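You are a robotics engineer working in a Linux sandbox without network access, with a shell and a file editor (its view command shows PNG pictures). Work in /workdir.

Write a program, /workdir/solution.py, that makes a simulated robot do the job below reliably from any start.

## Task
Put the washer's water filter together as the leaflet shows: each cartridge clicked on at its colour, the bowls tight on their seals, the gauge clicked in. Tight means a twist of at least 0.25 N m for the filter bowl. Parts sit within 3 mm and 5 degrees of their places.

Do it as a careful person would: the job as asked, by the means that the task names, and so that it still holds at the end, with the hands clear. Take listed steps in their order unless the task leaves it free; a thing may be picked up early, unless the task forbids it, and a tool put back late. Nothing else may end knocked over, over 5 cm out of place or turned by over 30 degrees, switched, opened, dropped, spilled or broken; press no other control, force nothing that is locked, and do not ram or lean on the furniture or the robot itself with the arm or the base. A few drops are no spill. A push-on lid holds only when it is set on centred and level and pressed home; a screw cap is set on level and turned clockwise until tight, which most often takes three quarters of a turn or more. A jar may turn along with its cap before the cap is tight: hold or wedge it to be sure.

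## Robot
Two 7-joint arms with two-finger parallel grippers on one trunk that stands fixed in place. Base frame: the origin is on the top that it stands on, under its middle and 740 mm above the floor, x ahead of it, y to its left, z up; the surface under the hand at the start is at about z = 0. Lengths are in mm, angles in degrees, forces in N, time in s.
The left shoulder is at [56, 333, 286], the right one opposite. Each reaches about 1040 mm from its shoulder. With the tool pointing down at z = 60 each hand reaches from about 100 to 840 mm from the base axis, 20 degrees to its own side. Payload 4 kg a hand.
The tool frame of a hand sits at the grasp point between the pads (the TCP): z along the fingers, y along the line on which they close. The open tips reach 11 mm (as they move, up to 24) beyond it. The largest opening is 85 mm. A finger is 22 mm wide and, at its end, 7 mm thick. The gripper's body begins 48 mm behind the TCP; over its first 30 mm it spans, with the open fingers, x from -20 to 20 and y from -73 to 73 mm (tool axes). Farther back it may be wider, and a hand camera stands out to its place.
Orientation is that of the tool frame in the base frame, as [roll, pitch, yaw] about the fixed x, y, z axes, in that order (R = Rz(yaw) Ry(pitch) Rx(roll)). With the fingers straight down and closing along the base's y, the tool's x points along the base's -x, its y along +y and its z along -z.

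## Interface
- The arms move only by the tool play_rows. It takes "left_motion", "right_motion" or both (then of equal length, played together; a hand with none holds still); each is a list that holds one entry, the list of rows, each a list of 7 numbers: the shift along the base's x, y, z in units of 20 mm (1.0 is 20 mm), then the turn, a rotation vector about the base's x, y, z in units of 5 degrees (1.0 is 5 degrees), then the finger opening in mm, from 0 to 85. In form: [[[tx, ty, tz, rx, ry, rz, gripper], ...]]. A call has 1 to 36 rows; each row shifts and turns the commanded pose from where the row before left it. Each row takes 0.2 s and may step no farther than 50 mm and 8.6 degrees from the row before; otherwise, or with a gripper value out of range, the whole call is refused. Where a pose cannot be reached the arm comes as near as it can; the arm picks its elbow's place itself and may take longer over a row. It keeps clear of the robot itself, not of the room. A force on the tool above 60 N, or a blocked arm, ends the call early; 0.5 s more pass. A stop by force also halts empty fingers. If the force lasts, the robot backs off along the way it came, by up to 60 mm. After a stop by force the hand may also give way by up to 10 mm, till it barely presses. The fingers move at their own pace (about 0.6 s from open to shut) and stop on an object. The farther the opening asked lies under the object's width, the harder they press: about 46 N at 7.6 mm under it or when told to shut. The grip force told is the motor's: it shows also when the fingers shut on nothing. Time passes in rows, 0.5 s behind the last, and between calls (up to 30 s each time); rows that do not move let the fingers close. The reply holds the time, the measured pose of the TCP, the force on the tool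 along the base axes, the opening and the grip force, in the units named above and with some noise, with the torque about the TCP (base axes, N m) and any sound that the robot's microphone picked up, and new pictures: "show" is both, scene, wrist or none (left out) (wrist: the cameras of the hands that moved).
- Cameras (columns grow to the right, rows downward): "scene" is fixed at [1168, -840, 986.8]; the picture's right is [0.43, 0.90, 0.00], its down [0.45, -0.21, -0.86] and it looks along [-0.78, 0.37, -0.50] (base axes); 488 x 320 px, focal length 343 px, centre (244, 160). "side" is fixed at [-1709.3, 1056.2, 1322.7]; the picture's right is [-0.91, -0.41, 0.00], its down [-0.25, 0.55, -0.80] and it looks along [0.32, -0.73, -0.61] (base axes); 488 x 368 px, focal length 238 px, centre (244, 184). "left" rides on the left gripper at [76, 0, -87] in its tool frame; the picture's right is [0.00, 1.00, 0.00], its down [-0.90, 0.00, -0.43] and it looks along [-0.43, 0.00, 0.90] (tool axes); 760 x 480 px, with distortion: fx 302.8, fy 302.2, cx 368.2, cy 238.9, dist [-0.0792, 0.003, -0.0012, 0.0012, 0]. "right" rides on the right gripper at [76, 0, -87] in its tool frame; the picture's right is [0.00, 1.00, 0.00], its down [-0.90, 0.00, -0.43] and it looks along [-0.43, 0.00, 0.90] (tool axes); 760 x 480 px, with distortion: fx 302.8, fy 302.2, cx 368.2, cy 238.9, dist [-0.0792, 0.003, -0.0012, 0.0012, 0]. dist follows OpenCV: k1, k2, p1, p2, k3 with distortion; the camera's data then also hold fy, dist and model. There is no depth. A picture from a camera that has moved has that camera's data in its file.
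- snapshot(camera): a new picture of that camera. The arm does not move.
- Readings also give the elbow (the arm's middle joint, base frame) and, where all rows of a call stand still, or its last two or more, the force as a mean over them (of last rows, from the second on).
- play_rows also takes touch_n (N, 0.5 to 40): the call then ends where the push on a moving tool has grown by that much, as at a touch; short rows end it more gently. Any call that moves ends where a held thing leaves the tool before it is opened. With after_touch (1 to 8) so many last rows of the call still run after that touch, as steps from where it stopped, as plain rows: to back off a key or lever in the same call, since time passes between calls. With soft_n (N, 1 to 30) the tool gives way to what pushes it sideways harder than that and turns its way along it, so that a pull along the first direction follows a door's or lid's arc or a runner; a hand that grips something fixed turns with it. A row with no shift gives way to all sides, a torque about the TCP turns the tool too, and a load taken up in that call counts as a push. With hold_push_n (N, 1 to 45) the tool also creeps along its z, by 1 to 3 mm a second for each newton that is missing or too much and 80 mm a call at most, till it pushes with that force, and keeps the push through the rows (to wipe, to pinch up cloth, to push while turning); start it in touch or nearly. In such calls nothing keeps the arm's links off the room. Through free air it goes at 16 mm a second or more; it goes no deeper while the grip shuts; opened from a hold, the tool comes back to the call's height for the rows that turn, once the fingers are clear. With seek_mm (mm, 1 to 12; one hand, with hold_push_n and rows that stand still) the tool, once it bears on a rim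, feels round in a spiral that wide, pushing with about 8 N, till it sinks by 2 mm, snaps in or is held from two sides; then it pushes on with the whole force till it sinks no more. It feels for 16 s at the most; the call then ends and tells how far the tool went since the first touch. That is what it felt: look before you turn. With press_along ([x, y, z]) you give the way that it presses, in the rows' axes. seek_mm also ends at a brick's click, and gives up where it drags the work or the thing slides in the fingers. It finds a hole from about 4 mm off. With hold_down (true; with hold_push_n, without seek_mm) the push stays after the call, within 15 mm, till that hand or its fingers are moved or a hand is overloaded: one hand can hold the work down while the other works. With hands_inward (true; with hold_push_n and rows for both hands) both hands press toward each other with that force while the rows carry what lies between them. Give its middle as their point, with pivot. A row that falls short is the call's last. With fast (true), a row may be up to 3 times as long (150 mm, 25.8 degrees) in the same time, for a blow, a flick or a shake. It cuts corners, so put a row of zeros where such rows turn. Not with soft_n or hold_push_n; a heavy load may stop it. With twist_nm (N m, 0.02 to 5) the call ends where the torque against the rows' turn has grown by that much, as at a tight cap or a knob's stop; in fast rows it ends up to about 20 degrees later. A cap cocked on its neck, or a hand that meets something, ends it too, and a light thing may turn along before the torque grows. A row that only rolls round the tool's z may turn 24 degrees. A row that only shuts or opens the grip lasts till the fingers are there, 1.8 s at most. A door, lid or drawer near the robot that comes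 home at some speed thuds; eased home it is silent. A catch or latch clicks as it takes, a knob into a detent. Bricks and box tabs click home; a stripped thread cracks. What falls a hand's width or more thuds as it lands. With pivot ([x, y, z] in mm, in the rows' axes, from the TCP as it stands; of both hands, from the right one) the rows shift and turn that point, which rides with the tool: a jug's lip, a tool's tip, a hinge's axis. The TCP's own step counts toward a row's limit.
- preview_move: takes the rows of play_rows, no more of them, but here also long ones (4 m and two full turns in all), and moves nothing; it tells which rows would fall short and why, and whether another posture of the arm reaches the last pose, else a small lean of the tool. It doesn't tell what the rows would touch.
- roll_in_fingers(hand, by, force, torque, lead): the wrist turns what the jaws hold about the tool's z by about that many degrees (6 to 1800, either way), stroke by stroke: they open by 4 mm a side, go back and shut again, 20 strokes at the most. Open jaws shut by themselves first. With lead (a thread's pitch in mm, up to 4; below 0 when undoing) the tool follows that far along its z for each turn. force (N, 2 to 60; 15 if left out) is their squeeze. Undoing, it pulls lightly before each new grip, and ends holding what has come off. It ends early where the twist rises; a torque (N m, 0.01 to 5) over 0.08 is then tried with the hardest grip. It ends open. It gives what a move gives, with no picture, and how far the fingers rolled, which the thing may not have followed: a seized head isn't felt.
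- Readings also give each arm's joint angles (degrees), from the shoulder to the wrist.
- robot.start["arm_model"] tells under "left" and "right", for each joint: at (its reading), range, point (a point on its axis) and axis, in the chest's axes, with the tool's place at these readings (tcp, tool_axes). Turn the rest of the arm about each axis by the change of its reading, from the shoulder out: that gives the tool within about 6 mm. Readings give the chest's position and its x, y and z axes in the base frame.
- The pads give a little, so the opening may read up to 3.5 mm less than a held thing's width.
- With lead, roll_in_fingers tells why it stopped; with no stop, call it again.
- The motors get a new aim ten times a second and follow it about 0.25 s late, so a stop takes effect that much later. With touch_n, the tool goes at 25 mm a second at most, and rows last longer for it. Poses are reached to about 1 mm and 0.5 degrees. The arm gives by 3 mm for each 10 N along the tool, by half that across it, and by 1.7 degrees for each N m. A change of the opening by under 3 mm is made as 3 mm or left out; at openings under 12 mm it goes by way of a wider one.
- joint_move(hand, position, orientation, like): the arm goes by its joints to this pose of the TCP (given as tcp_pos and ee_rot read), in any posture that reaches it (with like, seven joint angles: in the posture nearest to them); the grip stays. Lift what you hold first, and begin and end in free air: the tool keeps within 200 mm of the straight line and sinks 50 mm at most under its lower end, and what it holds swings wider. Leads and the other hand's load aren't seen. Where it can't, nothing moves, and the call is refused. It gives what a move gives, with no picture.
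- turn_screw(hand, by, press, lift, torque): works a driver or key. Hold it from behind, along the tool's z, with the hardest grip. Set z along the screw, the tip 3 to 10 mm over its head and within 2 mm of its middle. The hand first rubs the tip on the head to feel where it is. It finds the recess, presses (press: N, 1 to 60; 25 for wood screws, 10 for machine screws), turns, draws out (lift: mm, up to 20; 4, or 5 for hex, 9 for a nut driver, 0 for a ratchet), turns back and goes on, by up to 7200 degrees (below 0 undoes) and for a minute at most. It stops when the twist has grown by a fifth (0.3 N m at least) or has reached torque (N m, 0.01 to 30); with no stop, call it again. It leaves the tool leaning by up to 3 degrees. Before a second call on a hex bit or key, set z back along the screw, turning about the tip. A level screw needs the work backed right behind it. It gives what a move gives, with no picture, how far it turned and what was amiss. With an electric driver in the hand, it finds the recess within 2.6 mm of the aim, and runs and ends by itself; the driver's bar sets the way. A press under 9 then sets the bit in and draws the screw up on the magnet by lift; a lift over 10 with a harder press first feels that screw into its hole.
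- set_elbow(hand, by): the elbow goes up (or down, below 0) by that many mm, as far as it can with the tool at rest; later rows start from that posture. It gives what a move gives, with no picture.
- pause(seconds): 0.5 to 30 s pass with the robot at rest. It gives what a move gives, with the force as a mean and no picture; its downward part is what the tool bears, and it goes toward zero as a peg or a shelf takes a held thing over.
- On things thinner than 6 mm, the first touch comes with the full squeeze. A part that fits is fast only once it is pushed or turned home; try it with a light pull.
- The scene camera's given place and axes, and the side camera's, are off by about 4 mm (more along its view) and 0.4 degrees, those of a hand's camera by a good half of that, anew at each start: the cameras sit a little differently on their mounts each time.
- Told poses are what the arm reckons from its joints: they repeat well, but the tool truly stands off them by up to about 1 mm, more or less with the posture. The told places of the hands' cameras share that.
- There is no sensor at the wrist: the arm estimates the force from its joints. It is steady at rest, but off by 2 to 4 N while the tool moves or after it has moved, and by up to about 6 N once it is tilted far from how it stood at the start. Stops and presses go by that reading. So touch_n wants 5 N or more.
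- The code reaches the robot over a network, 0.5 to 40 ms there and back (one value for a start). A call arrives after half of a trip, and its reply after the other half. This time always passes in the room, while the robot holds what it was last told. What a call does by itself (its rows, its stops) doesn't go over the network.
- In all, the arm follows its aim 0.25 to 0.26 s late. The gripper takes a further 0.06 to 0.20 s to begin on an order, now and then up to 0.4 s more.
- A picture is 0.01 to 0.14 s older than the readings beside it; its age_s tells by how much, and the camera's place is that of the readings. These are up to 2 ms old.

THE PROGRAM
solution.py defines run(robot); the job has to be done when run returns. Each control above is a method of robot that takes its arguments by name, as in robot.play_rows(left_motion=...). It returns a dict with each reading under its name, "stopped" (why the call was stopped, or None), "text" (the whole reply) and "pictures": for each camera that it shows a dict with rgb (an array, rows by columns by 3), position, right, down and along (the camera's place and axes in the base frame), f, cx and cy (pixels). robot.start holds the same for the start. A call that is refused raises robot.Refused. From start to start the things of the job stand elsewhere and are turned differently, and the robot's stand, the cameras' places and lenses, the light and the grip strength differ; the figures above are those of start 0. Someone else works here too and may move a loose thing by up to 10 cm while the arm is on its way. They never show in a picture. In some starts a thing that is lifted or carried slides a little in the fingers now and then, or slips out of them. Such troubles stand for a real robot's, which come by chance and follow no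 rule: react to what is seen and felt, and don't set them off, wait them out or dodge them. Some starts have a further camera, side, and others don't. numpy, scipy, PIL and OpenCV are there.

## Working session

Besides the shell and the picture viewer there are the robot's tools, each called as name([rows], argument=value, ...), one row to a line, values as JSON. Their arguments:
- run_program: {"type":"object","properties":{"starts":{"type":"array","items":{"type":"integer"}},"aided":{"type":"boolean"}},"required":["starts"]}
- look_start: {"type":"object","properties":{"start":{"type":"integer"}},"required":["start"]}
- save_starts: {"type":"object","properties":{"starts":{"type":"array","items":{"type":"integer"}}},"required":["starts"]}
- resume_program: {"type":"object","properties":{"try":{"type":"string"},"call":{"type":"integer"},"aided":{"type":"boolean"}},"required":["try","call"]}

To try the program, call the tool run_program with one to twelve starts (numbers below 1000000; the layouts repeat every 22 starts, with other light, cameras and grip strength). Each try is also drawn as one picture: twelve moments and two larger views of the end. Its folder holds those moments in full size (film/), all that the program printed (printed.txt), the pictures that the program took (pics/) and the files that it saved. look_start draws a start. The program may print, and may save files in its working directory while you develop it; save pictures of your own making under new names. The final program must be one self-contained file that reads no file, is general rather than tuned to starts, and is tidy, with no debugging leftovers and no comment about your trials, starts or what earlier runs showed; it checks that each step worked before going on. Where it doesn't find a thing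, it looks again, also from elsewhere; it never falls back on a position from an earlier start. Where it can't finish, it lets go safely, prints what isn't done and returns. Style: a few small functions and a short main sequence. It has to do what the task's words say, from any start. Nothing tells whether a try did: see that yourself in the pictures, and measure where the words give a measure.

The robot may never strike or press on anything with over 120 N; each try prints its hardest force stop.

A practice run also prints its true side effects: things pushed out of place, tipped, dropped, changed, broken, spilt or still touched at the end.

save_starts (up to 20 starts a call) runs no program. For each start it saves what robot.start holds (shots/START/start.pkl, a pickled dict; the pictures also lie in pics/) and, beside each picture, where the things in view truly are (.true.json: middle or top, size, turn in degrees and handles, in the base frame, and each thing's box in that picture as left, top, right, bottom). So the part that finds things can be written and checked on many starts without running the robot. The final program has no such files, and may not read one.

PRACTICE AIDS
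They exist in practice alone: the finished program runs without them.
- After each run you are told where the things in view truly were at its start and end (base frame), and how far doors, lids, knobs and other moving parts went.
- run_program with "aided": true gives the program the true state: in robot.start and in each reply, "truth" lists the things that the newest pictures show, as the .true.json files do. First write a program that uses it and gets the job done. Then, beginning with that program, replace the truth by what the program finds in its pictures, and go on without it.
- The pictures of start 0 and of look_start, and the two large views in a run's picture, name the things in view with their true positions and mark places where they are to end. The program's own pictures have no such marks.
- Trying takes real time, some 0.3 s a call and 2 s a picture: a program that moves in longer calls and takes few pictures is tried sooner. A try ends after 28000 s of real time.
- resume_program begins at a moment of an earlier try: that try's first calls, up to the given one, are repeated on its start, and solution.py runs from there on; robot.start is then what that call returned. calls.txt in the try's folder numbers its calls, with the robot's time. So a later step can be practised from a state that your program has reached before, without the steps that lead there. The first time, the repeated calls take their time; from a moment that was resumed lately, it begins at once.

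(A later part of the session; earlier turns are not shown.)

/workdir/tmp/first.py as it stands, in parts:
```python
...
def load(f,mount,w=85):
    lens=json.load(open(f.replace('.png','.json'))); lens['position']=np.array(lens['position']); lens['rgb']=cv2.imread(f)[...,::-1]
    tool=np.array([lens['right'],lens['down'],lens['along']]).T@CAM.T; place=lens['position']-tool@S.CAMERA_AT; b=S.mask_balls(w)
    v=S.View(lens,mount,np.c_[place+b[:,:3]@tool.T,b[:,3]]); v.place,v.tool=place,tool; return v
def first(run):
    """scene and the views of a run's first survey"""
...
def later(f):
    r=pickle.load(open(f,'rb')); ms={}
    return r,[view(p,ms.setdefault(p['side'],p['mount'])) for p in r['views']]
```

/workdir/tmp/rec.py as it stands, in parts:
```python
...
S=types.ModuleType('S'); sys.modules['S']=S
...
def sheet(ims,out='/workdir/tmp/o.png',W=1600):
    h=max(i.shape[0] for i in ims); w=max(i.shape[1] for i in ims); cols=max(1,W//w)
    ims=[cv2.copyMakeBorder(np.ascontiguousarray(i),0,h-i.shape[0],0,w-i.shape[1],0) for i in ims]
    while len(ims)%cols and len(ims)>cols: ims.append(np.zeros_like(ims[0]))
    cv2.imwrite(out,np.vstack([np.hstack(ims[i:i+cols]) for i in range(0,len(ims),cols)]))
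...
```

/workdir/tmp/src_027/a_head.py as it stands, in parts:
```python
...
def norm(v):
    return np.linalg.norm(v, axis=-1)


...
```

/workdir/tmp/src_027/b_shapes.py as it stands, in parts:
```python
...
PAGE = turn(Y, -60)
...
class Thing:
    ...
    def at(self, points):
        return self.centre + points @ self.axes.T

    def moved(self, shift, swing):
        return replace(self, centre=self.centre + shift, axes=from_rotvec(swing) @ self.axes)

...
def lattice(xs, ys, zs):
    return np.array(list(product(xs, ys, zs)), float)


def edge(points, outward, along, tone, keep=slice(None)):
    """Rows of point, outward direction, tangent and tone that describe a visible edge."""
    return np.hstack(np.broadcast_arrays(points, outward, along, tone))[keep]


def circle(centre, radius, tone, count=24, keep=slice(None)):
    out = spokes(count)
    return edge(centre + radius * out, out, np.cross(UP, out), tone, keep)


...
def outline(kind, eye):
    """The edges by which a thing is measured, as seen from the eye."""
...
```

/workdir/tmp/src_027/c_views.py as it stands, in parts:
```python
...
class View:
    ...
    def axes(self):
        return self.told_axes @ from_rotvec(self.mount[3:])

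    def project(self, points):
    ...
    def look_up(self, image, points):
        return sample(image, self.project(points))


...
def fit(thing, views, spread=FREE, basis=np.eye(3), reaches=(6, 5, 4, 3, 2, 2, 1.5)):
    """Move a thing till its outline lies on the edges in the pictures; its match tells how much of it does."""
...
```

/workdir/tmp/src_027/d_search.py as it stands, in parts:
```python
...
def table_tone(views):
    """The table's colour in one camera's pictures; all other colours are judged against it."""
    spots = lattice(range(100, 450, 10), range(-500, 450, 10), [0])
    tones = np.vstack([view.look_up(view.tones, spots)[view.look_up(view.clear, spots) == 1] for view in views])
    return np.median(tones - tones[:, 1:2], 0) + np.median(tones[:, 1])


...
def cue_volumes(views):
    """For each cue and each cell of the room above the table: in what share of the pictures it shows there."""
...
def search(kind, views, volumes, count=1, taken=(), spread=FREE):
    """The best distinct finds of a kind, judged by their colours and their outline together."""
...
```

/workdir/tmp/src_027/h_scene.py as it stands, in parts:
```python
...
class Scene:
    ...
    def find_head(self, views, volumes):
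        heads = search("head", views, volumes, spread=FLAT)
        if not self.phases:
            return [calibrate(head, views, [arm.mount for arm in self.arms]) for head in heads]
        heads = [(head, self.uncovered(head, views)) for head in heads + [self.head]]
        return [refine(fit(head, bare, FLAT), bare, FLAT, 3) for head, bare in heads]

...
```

```bash
cd /workdir && cat tmp/mont.py tmp/pic.py tmp/rec.py tmp/sum.py
```

```text
import sys, cv2, numpy as np
# usage: mont.py out cols scale rot files...
out,cols,sc,rot=sys.argv[1],int(sys.argv[2]),float(sys.argv[3]),int(sys.argv[4])
ims=[]
for f in sys.argv[5:]:
    im=cv2.imread(f)
    if rot: im=im[::-1,::-1].copy()
    im=cv2.resize(im,None,fx=sc,fy=sc,interpolation=cv2.INTER_CUBIC if sc>1 else cv2.INTER_AREA)
    cv2.putText(im,'/'.join(f.split('/')[-3::2])[-32:],(4,14),0,0.5,(0,255,255),1)
    ims.append(im)
H=max(i.shape[0] for i in ims);W=max(i.shape[1] for i in ims)
ims=[cv2.copyMakeBorder(i,0,H-i.shape[0],0,W-i.shape[1],0) for i in ims]
while len(ims)%cols: ims.append(np.zeros_like(ims[0]))
cv2.imwrite(out,np.vstack([np.hstack(ims[i:i+cols]) for i in range(0,len(ims),cols)]))
import sys,glob,re
def pic(run,call):
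    snaps=[int(m.group(1)) for l in open(f'{run}/printed.txt') if (m:=re.match(r'\s+#(\d+) snap',l))]
    pics=[p for p in sorted(glob.glob(f'{run}/pics/*.png'),key=lambda p:int(p.split('/')[-1].split('_')[0])) if not p.split('/')[-1].startswith('000_')]
    return pics[snaps.index(call)]
if __name__=='__main__':
    run=glob.glob(f'runs/{sys.argv[1]}*')[0]
    print(*[pic(run,int(c)) for c in sys.argv[2:]])
import sys,glob,pickle,numpy as np,cv2
sys.path.insert(0,'/workdir')
import types
S=types.ModuleType('S'); sys.modules['S']=S
exec(compile(''.join(open(f).read() for f in sorted(glob.glob('/workdir/src/*.py'))),'S','exec'),S.__dict__)
np.set_printoptions(precision=1,suppress=True,linewidth=200)
def view(p,mount=None):
    lens=dict(p['lens'],rgb=cv2.imdecode(p['png'],1))
    v=S.View(lens,p['mount'] if mount is None else mount,[]); v.clear=np.float32(cv2.imdecode(p['clear'],0)); return v
def held(pattern):
    for f in sorted(glob.glob(f'/workdir/runs/{pattern}/rec_*_held.pkl')+glob.glob(f'/workdir/runs/{pattern}/*/rec_*_held.pkl')):
        r=pickle.load(open(f,'rb')); r['file']=f; r['held']=S.Thing(**r['held'])
        h=r['held']; r['part']=S.replace(h,centre=r['place']+r['tool']@h.centre,axes=r['tool']@h.axes); yield r
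def overlay(v,things,sc=3,pad=25,colours=((0,255,0),(255,0,255),(255,255,0))):
    px=[v.project(t.at(S.outline(t.kind,(v.eye-t.centre)@t.axes)[:,:3])) for t in things]
    lo=np.maximum(np.int32(px[0].min(0))-pad,0); hi=np.int32(px[0].max(0))+pad
    im=cv2.resize(np.ascontiguousarray(v.lens['rgb'][lo[1]:hi[1],lo[0]:hi[0]]),None,fx=sc,fy=sc,interpolation=cv2.INTER_CUBIC)
    for p,c in zip(px,colours):
        for q in p: cv2.circle(im,tuple(np.int32((q-lo+0.5)*sc).tolist()),1,c,-1)
    return im[::-1,::-1,::-1]
def sheet(ims,out='/workdir/tmp/o.png',W=1600):
    h=max(i.shape[0] for i in ims); w=max(i.shape[1] for i in ims); cols=max(1,W//w)
    ims=[cv2.copyMakeBorder(np.ascontiguousarray(i),0,h-i.shape[0],0,w-i.shape[1],0) for i in ims]
    while len(ims)%cols and len(ims)>cols: ims.append(np.zeros_like(ims[0]))
    cv2.imwrite(out,np.vstack([np.hstack(ims[i:i+cols]) for i in range(0,len(ims),cols)]))
def priors(pattern='018*'):
    """records with the pose from the pick, centred between the pads"""
    out=[]; last=None
    for r in held(pattern):
        key=(r['file'].split('/')[3],r['held'].kind)
        if last is None or key!=last[0] or r['n']-last[1]>16: base=r['held']
        last=key,r['n']
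        h=base
        if h.kind!='ring':
            h=S.replace(h,centre=h.centre*[1,0,1],axes=S.frame(h.axis*[1,0,1],S.Y))
        r['prior']=S.replace(h,centre=r['place']+r['tool']@h.centre,axes=r['tool']@h.axes); r['v']=view(r['view'])
        ts=[t for t in r['truth'] if h.kind in t['name']]
        t=min(ts,key=lambda t:S.norm(r['prior'].centre-t['centre'])); r['true']=np.array(t['centre']); r['ttilt']=t['tilt']
        out.append(r)
    return out
import sys,re,glob,numpy as np
for pat in sys.argv[1:]:
  for run in sorted(glob.glob(f'runs/{pat}*')):
    print('##',run[5:]); out=[]; last=None; tw=None; phase=''
    for l in open(run+'/printed.txt'):
        if m:=re.match(r'== (\w+) t(\d+) ?(\w*)',l): 
            if m[1]=='pick_up': out.append(f"\n  t{m[2]} {m[3]}"+re.sub(r'.*?(left|right) cost(\d+) open(\d+) tilt(\d+).*\n',lambda k:f' {k[1][0]} c{k[2]} o{k[3]} t{k[4]}',l))
            elif m[1] in('put_down','nudge_ring','look_at_ends'): out.append(m[1])
            phase=m[1]
        if m:=re.search(r'measure_head head m(\S+) at\[\s*(\S+)\s+(\S+)',l):
            p=np.array([float(m[2]),float(m[3])])
            if float(m[1])<0.56: out.append(f'(m{m[1]})')
            else:
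                if last is not None and np.linalg.norm(p-last)>3: out.append(f'HEAD+{np.linalg.norm(p-last):.0f}@{phase}')
                last=p
        if 'seek5' in l: out.append('seek'+('S' if 'snap' in l else '')+('' if 'sank' in l else '?')+re.sub(r'.*touch: (\[.*?\]).*\n',r'\1',l).replace(' ','')[:20] if 'touch:' in l else 'seek-')
        elif 'heard' in l: out.append(l.split('heard:')[1].strip()[:20])
        if m:=re.search(r'> twist (\S+)',l):
            if float(m[1])>0.15: out.append('tw'+m[1])
        if l.startswith(('Setback','BUG','Not done','The filter','END')): out.append('\n  '+l.strip())
        if 'REFUSED' in l: out.append('REF')
    print(*out)
```

```bash
cd /workdir/tmp && cat > w5.py <<'E'
from first import *
import time
sp=np.array((8,40,1e-3,1e-3,1e-3,3))
run=sys.argv[1]
sc,views=first(run)
vol=S.cue_volumes(views)
sc.find_head(views,vol)
vol=S.cue_volumes(views)
l=S.search('leaflet',views,vol,taken=[S.TABLE_END],spread=sp)[0]
slid=sorted([S.fit(l.moved(s*l.axes[:,1],np.zeros(3)),views,sp,reaches=(6,3,1.5)) for s in range(-300,301,12)],key=lambda t:-t.match)
best=slid[0]; sec=next(t for t in slid if S.norm(t.centre-best.centre)>20)
print(l.centre,l.match,best.centre,best.match,sec.centre,sec.match)
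ims=[]
for v in views:
    im=np.ascontiguousarray(v.lens['rgb'][...,::-1]).copy()
    for t,c in ((best,(0,255,0)),(l,(255,0,255))):
        for q in v.project(t.at(S.outline('leaflet',S.UP)[:,:3])): cv2.circle(im,tuple(np.int32(q).tolist()),2,c,-1)
    ims.append(cv2.resize(im[::-1,::-1],None,fx=0.66,fy=0.66,interpolation=cv2.INTER_AREA))
sheet(ims)
E
timeout 300 python3 w5.py ../runs/027_start13
```

```text
[444.3  26.   -0. ] 0.7369119307430972 [442.5 -70.6   0. ] 0.8592599664758382 [ 440.5 -179.1    0. ] 0.7802197163779578
```

View /workdir/tmp/o.png

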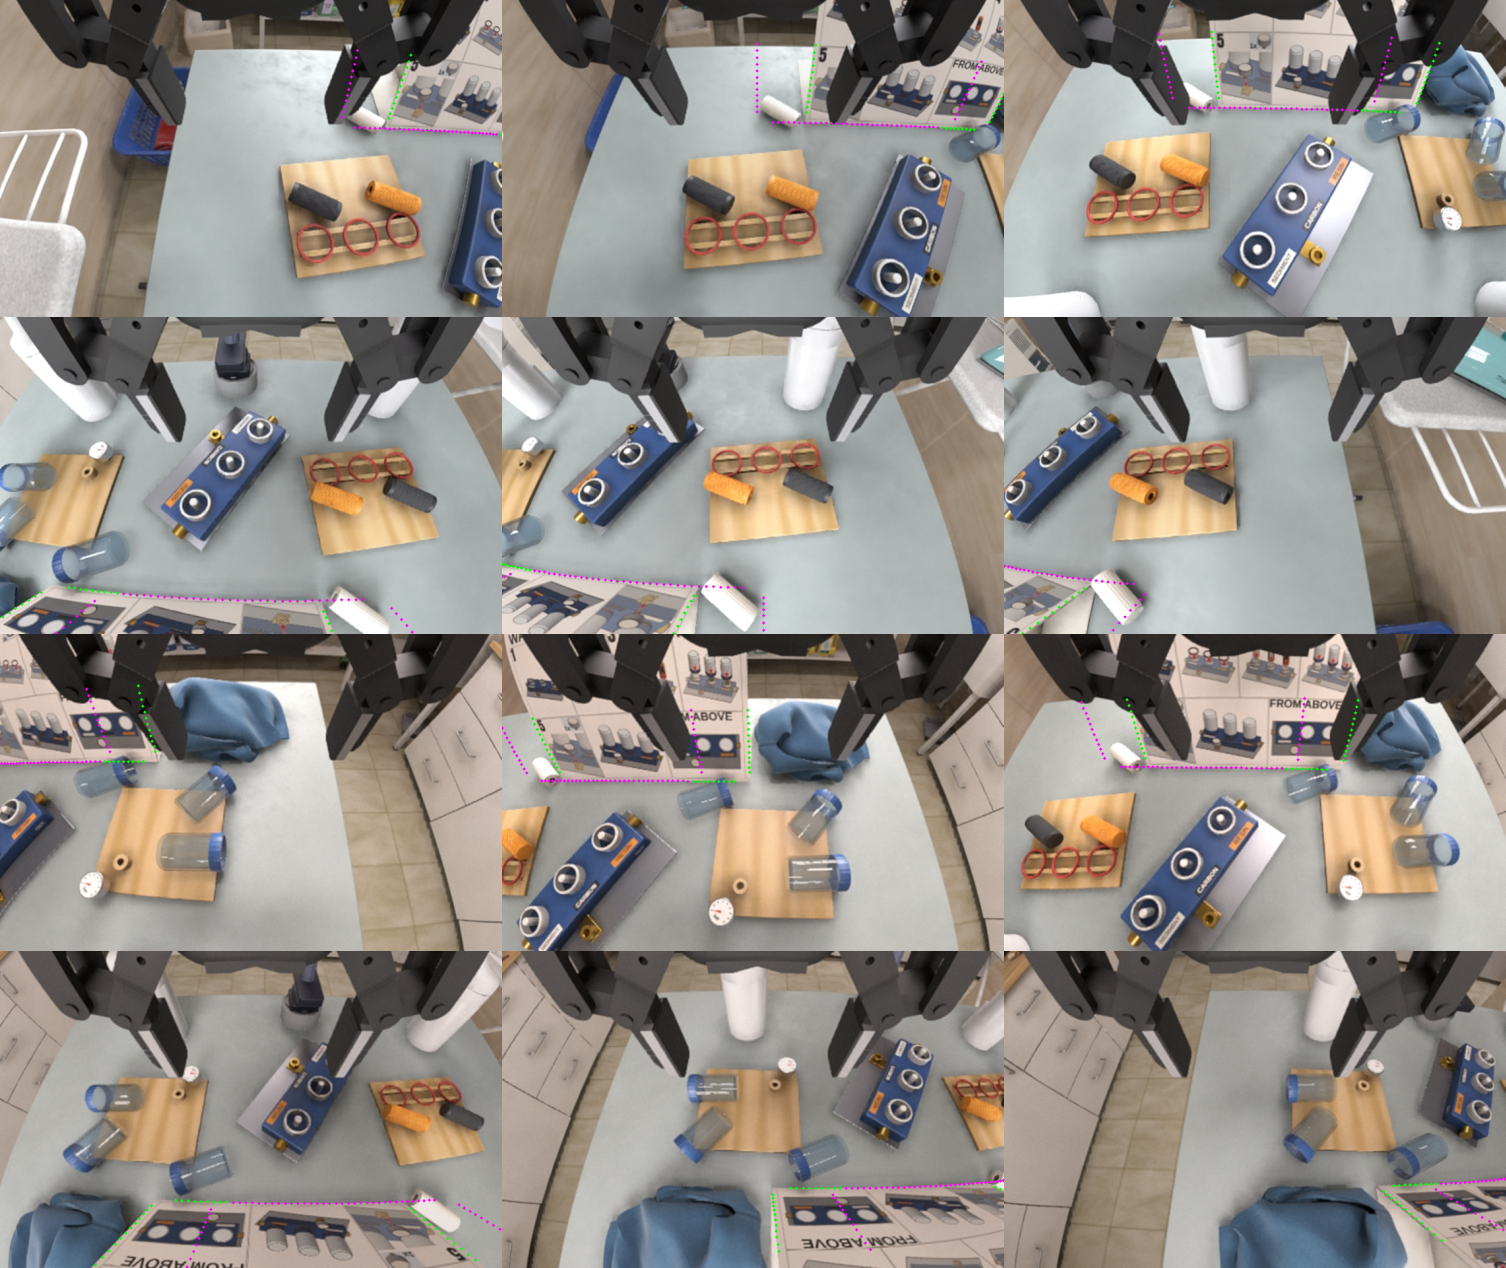

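```bash
cd /workdir/tmp && cat > w6.py <<'E'
from first import *
import time
sp=np.array((8,40,1e-3,1e-3,1e-3,3))
cache=pickle.load(open('leaf.pkl','rb')) if os.path.exists('leaf.pkl') else {}
for run in sys.argv[1:]:
    if run in cache: continue
    if run.endswith('pkl'):
        r,views=later(run); mounts=None
    else:
        sc,views=first(run); vol=S.cue_volumes(views); sc.find_head(views,vol); mounts=[a.mount.copy() for a in sc.arms]
    vol=S.cue_volumes(views)
    l=S.search('leaflet',views,vol,taken=[S.TABLE_END],spread=sp)[0]
    cache[run]=(mounts,vars(l)); pickle.dump(cache,open('leaf.pkl','wb')); print(run,l.centre,flush=True)
E
timeout 570 python3 w6.py ../runs/027_start1[1-5] ../runs/024_* ../runs/023_* ../runs/021_start26 ../runs/020_* ../runs/018_* ../runs/017_* ../runs/027_start13/rec_0170_survey.pkl ../runs/027_start13/rec_0282_survey.pkl ../runs/027_start13/rec_0357_survey.pkl ../runs/027_start14/rec_*survey.pkl
```

```text
../runs/027_start11 [472.1 -82.6   0. ]
../runs/027_start12 [468.  -99.2  -0. ]
../runs/027_start13 [444.3  26.   -0. ]
../runs/027_start14 [443.2  14.3   0. ]
../runs/027_start15 [482.5 -41.4  -0. ]
../runs/024_start23 [ 459.6 -131.8   -0. ]
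../runs/024_start28 [473.6 -23.9  -0. ]
../runs/024_start31 [ 483.1 -165.1   -0. ]
../runs/024_start32 [449.2  69.2  -0. ]
../runs/024_start47 [454.3  38.3  -0. ]
../runs/023_start2 [472.5  -0.6   0. ]
../runs/023_start30 [446.5   5.1   0. ]
../runs/023_start5 [470.2 -56.9  -0. ]
../runs/023_start7 [447.7 -50.   -0. ]
../runs/021_start26 [477.6  -2.1   0. ]
../runs/020_start22 [462.4   7.8  -0. ]
../runs/018_start25 [453.7  37.8   0. ]
../runs/018_start3 [454.7  53.1   0. ]
../runs/018_start9 [ 483.1 -164.     0. ]
../runs/017_start0 [461.7   7.7  -0. ]
../runs/027_start13/rec_0170_survey.pkl [444.2  25.1   0. ]
../runs/027_start13/rec_0282_survey.pkl [444.7  42.5  -0. ]
../runs/027_start13/rec_0357_survey.pkl [444.5  22.5   0. ]
../runs/027_start14/rec_0118_survey.pkl [443.2  14.7  -0. ]
../runs/027_start14/rec_0176_survey.pkl [443.1  14.6   0. ]
../runs/027_start14/rec_0362_survey.pkl [443.   14.9  -0. ]
../runs/027_start14/rec_0565_survey.pkl [443.1  15.7   0. ]
```

```bash
cd /workdir/tmp && cat > w7.py <<'E'
from first import *
import time
sp=np.array((8,40,1e-3,1e-3,1e-3,3))
cache=pickle.load(open('leaf.pkl','rb'))
old=S.outline
def outline(kind,eye):
    if kind!='leaflet': return old(kind,eye)
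    sides=[S.edge(S.lattice(range(20,150,5),[sign*209],[0]),sign*S.Y,S.X,S.ANY) for sign in (1,-1)]
    foot=S.edge(S.lattice([6],range(-190,191,20),[0]),-S.X,S.Y,S.ANY)
    return (np.vstack(sides+[foot]).reshape(-1,4,3)@S.PAGE.T*[[1],[1],[1],[0]]).reshape(-1,12)
for run,(mounts,l) in cache.items():
    if mounts is None: r,views=later(run)
    else:
        sc,views=first(run)
        for a,m in zip(sc.arms,mounts): a.mount[:]=m
    l=S.Thing(**l); out=run[8:].ljust(34)
    for f in (old,outline):
        S.outline=f
        slid=sorted([S.fit(l.moved(s*l.axes[:,1],np.zeros(3)),views,sp,reaches=(6,3,1.5)) for s in range(-300,301,10)],key=lambda t:-t.match)
        best=slid[0]; sec=next(t for t in slid if S.norm(t.centre-best.centre)>20)
        out+=' | best %5.0f %.2f sec %5.0f %.2f d %.2f'%((best.centre-l.centre)[1],best.match,(sec.centre-best.centre)[1],sec.match,best.match-sec.match)
    print(out,flush=True)
E
timeout 570 python3 w7.py
```

```text
027_start11                        | best    -0 0.91 sec   -49 0.80 d 0.12 | best     0 0.83 sec  -110 0.74 d 0.08
027_start12                        | best   -16 0.88 sec  -110 0.77 d 0.11 | best   -16 0.87 sec  -110 0.71 d 0.16
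027_start13                        | best  -103 0.86 sec    22 0.82 d 0.04 | best  -102 0.73 sec  -103 0.70 d 0.03
027_start14                        | best     0 0.93 sec  -109 0.80 d 0.14 | best     0 0.84 sec  -109 0.77 d 0.07
027_start15                        | best     0 0.91 sec   -48 0.83 d 0.08 | best     0 0.84 sec  -109 0.71 d 0.13
024_start23                        | best    -0 0.88 sec   -29 0.81 d 0.07 | best    -0 0.74 sec  -108 0.73 d 0.01
024_start28                        | best    -0 0.89 sec   -48 0.79 d 0.10 | best    -0 0.78 sec  -109 0.76 d 0.02
024_start31                        | best    -0 0.93 sec    29 0.79 d 0.14 | best    -0 0.88 sec  -109 0.73 d 0.15
024_start32                        | best   -16 0.86 sec  -109 0.77 d 0.09 | best  -125 0.72 sec   115 0.69 d 0.03
024_start47                        | best     0 0.94 sec    29 0.80 d 0.15 | best     0 0.87 sec   161 0.69 d 0.18
023_start2                         | best    -0 0.83 sec   -22 0.83 d 0.00 | best  -125 0.73 sec  -148 0.67 d 0.06
023_start30                        | best    -0 0.95 sec  -109 0.81 d 0.14 | best    -0 0.89 sec  -109 0.75 d 0.14
023_start5                         | best    -0 0.92 sec  -110 0.82 d 0.10 | best    -0 0.82 sec  -110 0.76 d 0.06
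023_start7                         | best     0 0.90 sec   -31 0.81 d 0.09 | best    -0 0.82 sec  -109 0.68 d 0.14
021_start26                        | best   -18 0.85 sec   -32 0.81 d 0.04 | best   -18 0.69 sec  -106 0.69 d 0.01
020_start22                        | best     0 0.90 sec    29 0.82 d 0.08 | best     0 0.81 sec  -109 0.69 d 0.12
018_start25                        | best    -0 0.89 sec    30 0.77 d 0.12 | best    -0 0.79 sec  -108 0.66 d 0.13
018_start3                         | best   -17 0.87 sec    28 0.79 d 0.08 | best   -16 0.73 sec   161 0.70 d 0.03
018_start9                         | best    -0 0.90 sec    22 0.81 d 0.09 | best    -0 0.79 sec  -109 0.71 d 0.08
017_start0                         | best     0 0.89 sec    30 0.77 d 0.13 | best    -0 0.83 sec  -108 0.70 d 0.13
027_start13/rec_0170_survey.pkl    | best  -101 0.83 sec    22 0.81 d 0.02 | best  -204 0.73 sec   103 0.67 d 0.07
027_start13/rec_0282_survey.pkl    | best  -113 0.86 sec  -109 0.78 d 0.08 | best  -112 0.78 sec  -109 0.73 d 0.04
027_start13/rec_0357_survey.pkl    | best   -93 0.87 sec    54 0.83 d 0.04 | best   -93 0.75 sec  -108 0.72 d 0.03
027_start14/rec_0118_survey.pkl    | best    -0 0.93 sec   -30 0.79 d 0.14 | best    -0 0.88 sec   160 0.70 d 0.18
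027_start14/rec_0176_survey.pkl    | best     0 0.93 sec    29 0.80 d 0.13 | best     0 0.84 sec  -109 0.74 d 0.10
027_start14/rec_0362_survey.pkl    | best    -0 0.93 sec  -109 0.81 d 0.13 | best    -0 0.86 sec  -109 0.77 d 0.09
027_start14/rec_0565_survey.pkl    | best    -0 0.94 sec  -110 0.81 d 0.13 | best    -0 0.88 sec  -110 0.76 d 0.12
```

```bash
cd /workdir/tmp && cat > w8.py <<'E'
from first import *
sp=np.array((8,40,1e-3,1e-3,1e-3,3))
cache=pickle.load(open('leaf.pkl','rb')); ims=[]; keep={}
for run,(mounts,l) in cache.items():
    if mounts is None: r,views=later(run)
    else:
        sc,views=first(run)
        for a,m in zip(sc.arms,mounts): a.mount[:]=m
    l=S.Thing(**l)
    pts=l.at(S.lattice(np.arange(130,-20,-2),np.arange(520,-521,-2),[0])@S.PAGE.T).reshape(75,-1,3)
    T=[];C=[]
    for v in views:
        t=S.table_tone([o for o in views if o.mount is v.mount]); T.append(v.look_up(v.tones,pts)-t); C.append(v.look_up(v.clear,pts)>0.99)
    T=np.array(T); T[~np.array(C)]=np.nan; keep[run]=np.float16(T)
    m=np.nan_to_num(np.nanmedian(T,0),nan=-5)
    ims.append(np.uint8(np.clip(150*np.exp(m),0,255))[...,::-1])
pickle.dump(keep,open('leafT.pkl','wb'))
sheet([cv2.copyMakeBorder(i,0,3,0,3,0) for i in ims],W=1600)
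E
timeout 570 python3 w8.py 2>&1 | tail -3
```

```text
/workdir/tmp/w8.py:15: RuntimeWarning: All-NaN slice encountered
  m=np.nan_to_num(np.nanmedian(T,0),nan=-5)
```

View /workdir/tmp/o.png

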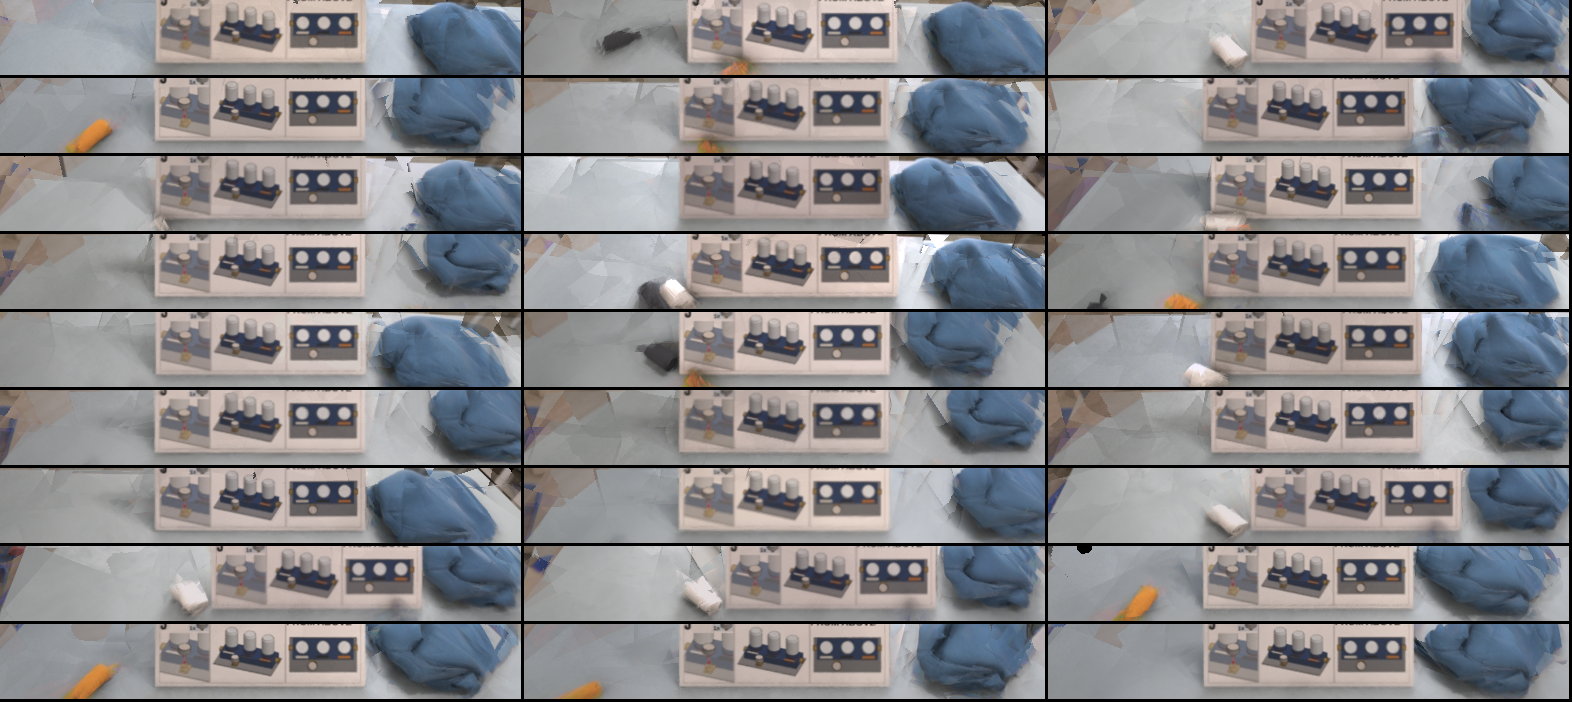

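```bash
cd /workdir/tmp && cat > w9.py <<'E'
import pickle,numpy as np,warnings
from scipy import ndimage
import matplotlib
E
cat > w9.py <<'E'
import pickle,numpy as np,warnings,cv2
from scipy import ndimage
warnings.simplefilter('ignore')
keep=pickle.load(open('leafT.pkl','rb')); ys=np.arange(520,-521,-2); ims=[]
for run,T in keep.items():
    T=np.float32(T); warm=T[...,0]-T[...,1]
    ok=~np.isnan(warm)
    cue=np.nansum(np.clip((warm-0.03)/0.06,0,1),0)/np.maximum(ok.sum(0),3)
    ims.append(np.uint8(255*cue))
    prof=np.percentile(cue[:65],75,axis=0)
    k=np.r_[-np.ones(15)/30,np.ones(211)/211,-np.ones(15)/30]
    sc=np.convolve(prof,k,'same'); i=sc.argmax()
    sec=np.where(np.abs(ys-ys[i])>24,sc,-9)
    print(run[8:].ljust(34),ys[i],'%.2f'%sc[i],'%.2f'%sec.max(),'paper %.3f'%np.nanmedian(warm[:,58:63,i-90:i+90]), 'beside %.3f'%np.nanmedian(warm[:,:,i-140:i-115]))
ims=[cv2.copyMakeBorder(i,0,3,0,3,0,value=128) for i in ims]
cv2.imwrite('o.png',np.vstack([np.hstack(ims[i:i+3]) for i in range(0,27,3)]))
E
python3 w9.py
```

```text
027_start11                        0 0.95 0.51 paper 0.090 beside -0.042
027_start12                        -14 0.54 0.39 paper 0.079 beside -0.006
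027_start13                        -96 0.78 0.46 paper 0.082 beside 0.011
027_start14                        0 0.79 0.43 paper 0.075 beside -0.018
027_start15                        0 0.81 0.48 paper 0.083 beside -0.010
024_start23                        2 0.82 0.47 paper 0.082 beside -0.007
024_start28                        0 0.69 0.44 paper 0.076 beside -0.009
024_start31                        0 0.96 0.52 paper 0.095 beside -0.026
024_start32                        -16 0.68 0.48 paper 0.076 beside -0.014
024_start47                        2 0.57 0.43 paper 0.076 beside -0.002
023_start2                         -16 0.83 0.46 paper 0.097 beside -0.003
023_start30                        0 0.75 0.43 paper 0.078 beside -0.006
023_start5                         0 0.52 0.37 paper 0.075 beside -0.005
023_start7                         0 0.75 0.42 paper 0.081 beside -0.000
021_start26                        -16 0.92 0.48 paper 0.085 beside -0.018
020_start22                        0 0.72 0.43 paper 0.075 beside -0.010
018_start25                        0 0.59 0.43 paper 0.075 beside -0.004
018_start3                         -16 0.66 0.46 paper 0.080 beside -0.002
018_start9                         0 0.56 0.43 paper 0.074 beside -0.001
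017_start0                         0 0.81 0.45 paper 0.077 beside -0.020
027_start13/rec_0170_survey.pkl    -96 0.75 0.44 paper 0.081 beside 0.012
027_start13/rec_0282_survey.pkl    -114 0.85 0.45 paper 0.082 beside 0.021
027_start13/rec_0357_survey.pkl    -92 0.77 0.46 paper 0.082 beside 0.034
027_start14/rec_0118_survey.pkl    0 0.77 0.43 paper 0.074 beside -0.022
027_start14/rec_0176_survey.pkl    0 0.79 0.43 paper 0.074 beside -0.018
027_start14/rec_0362_survey.pkl    0 0.77 0.41 paper 0.074 beside -0.021
027_start14/rec_0565_survey.pkl    -2 0.80 0.46 paper 0.074 beside -0.022
```

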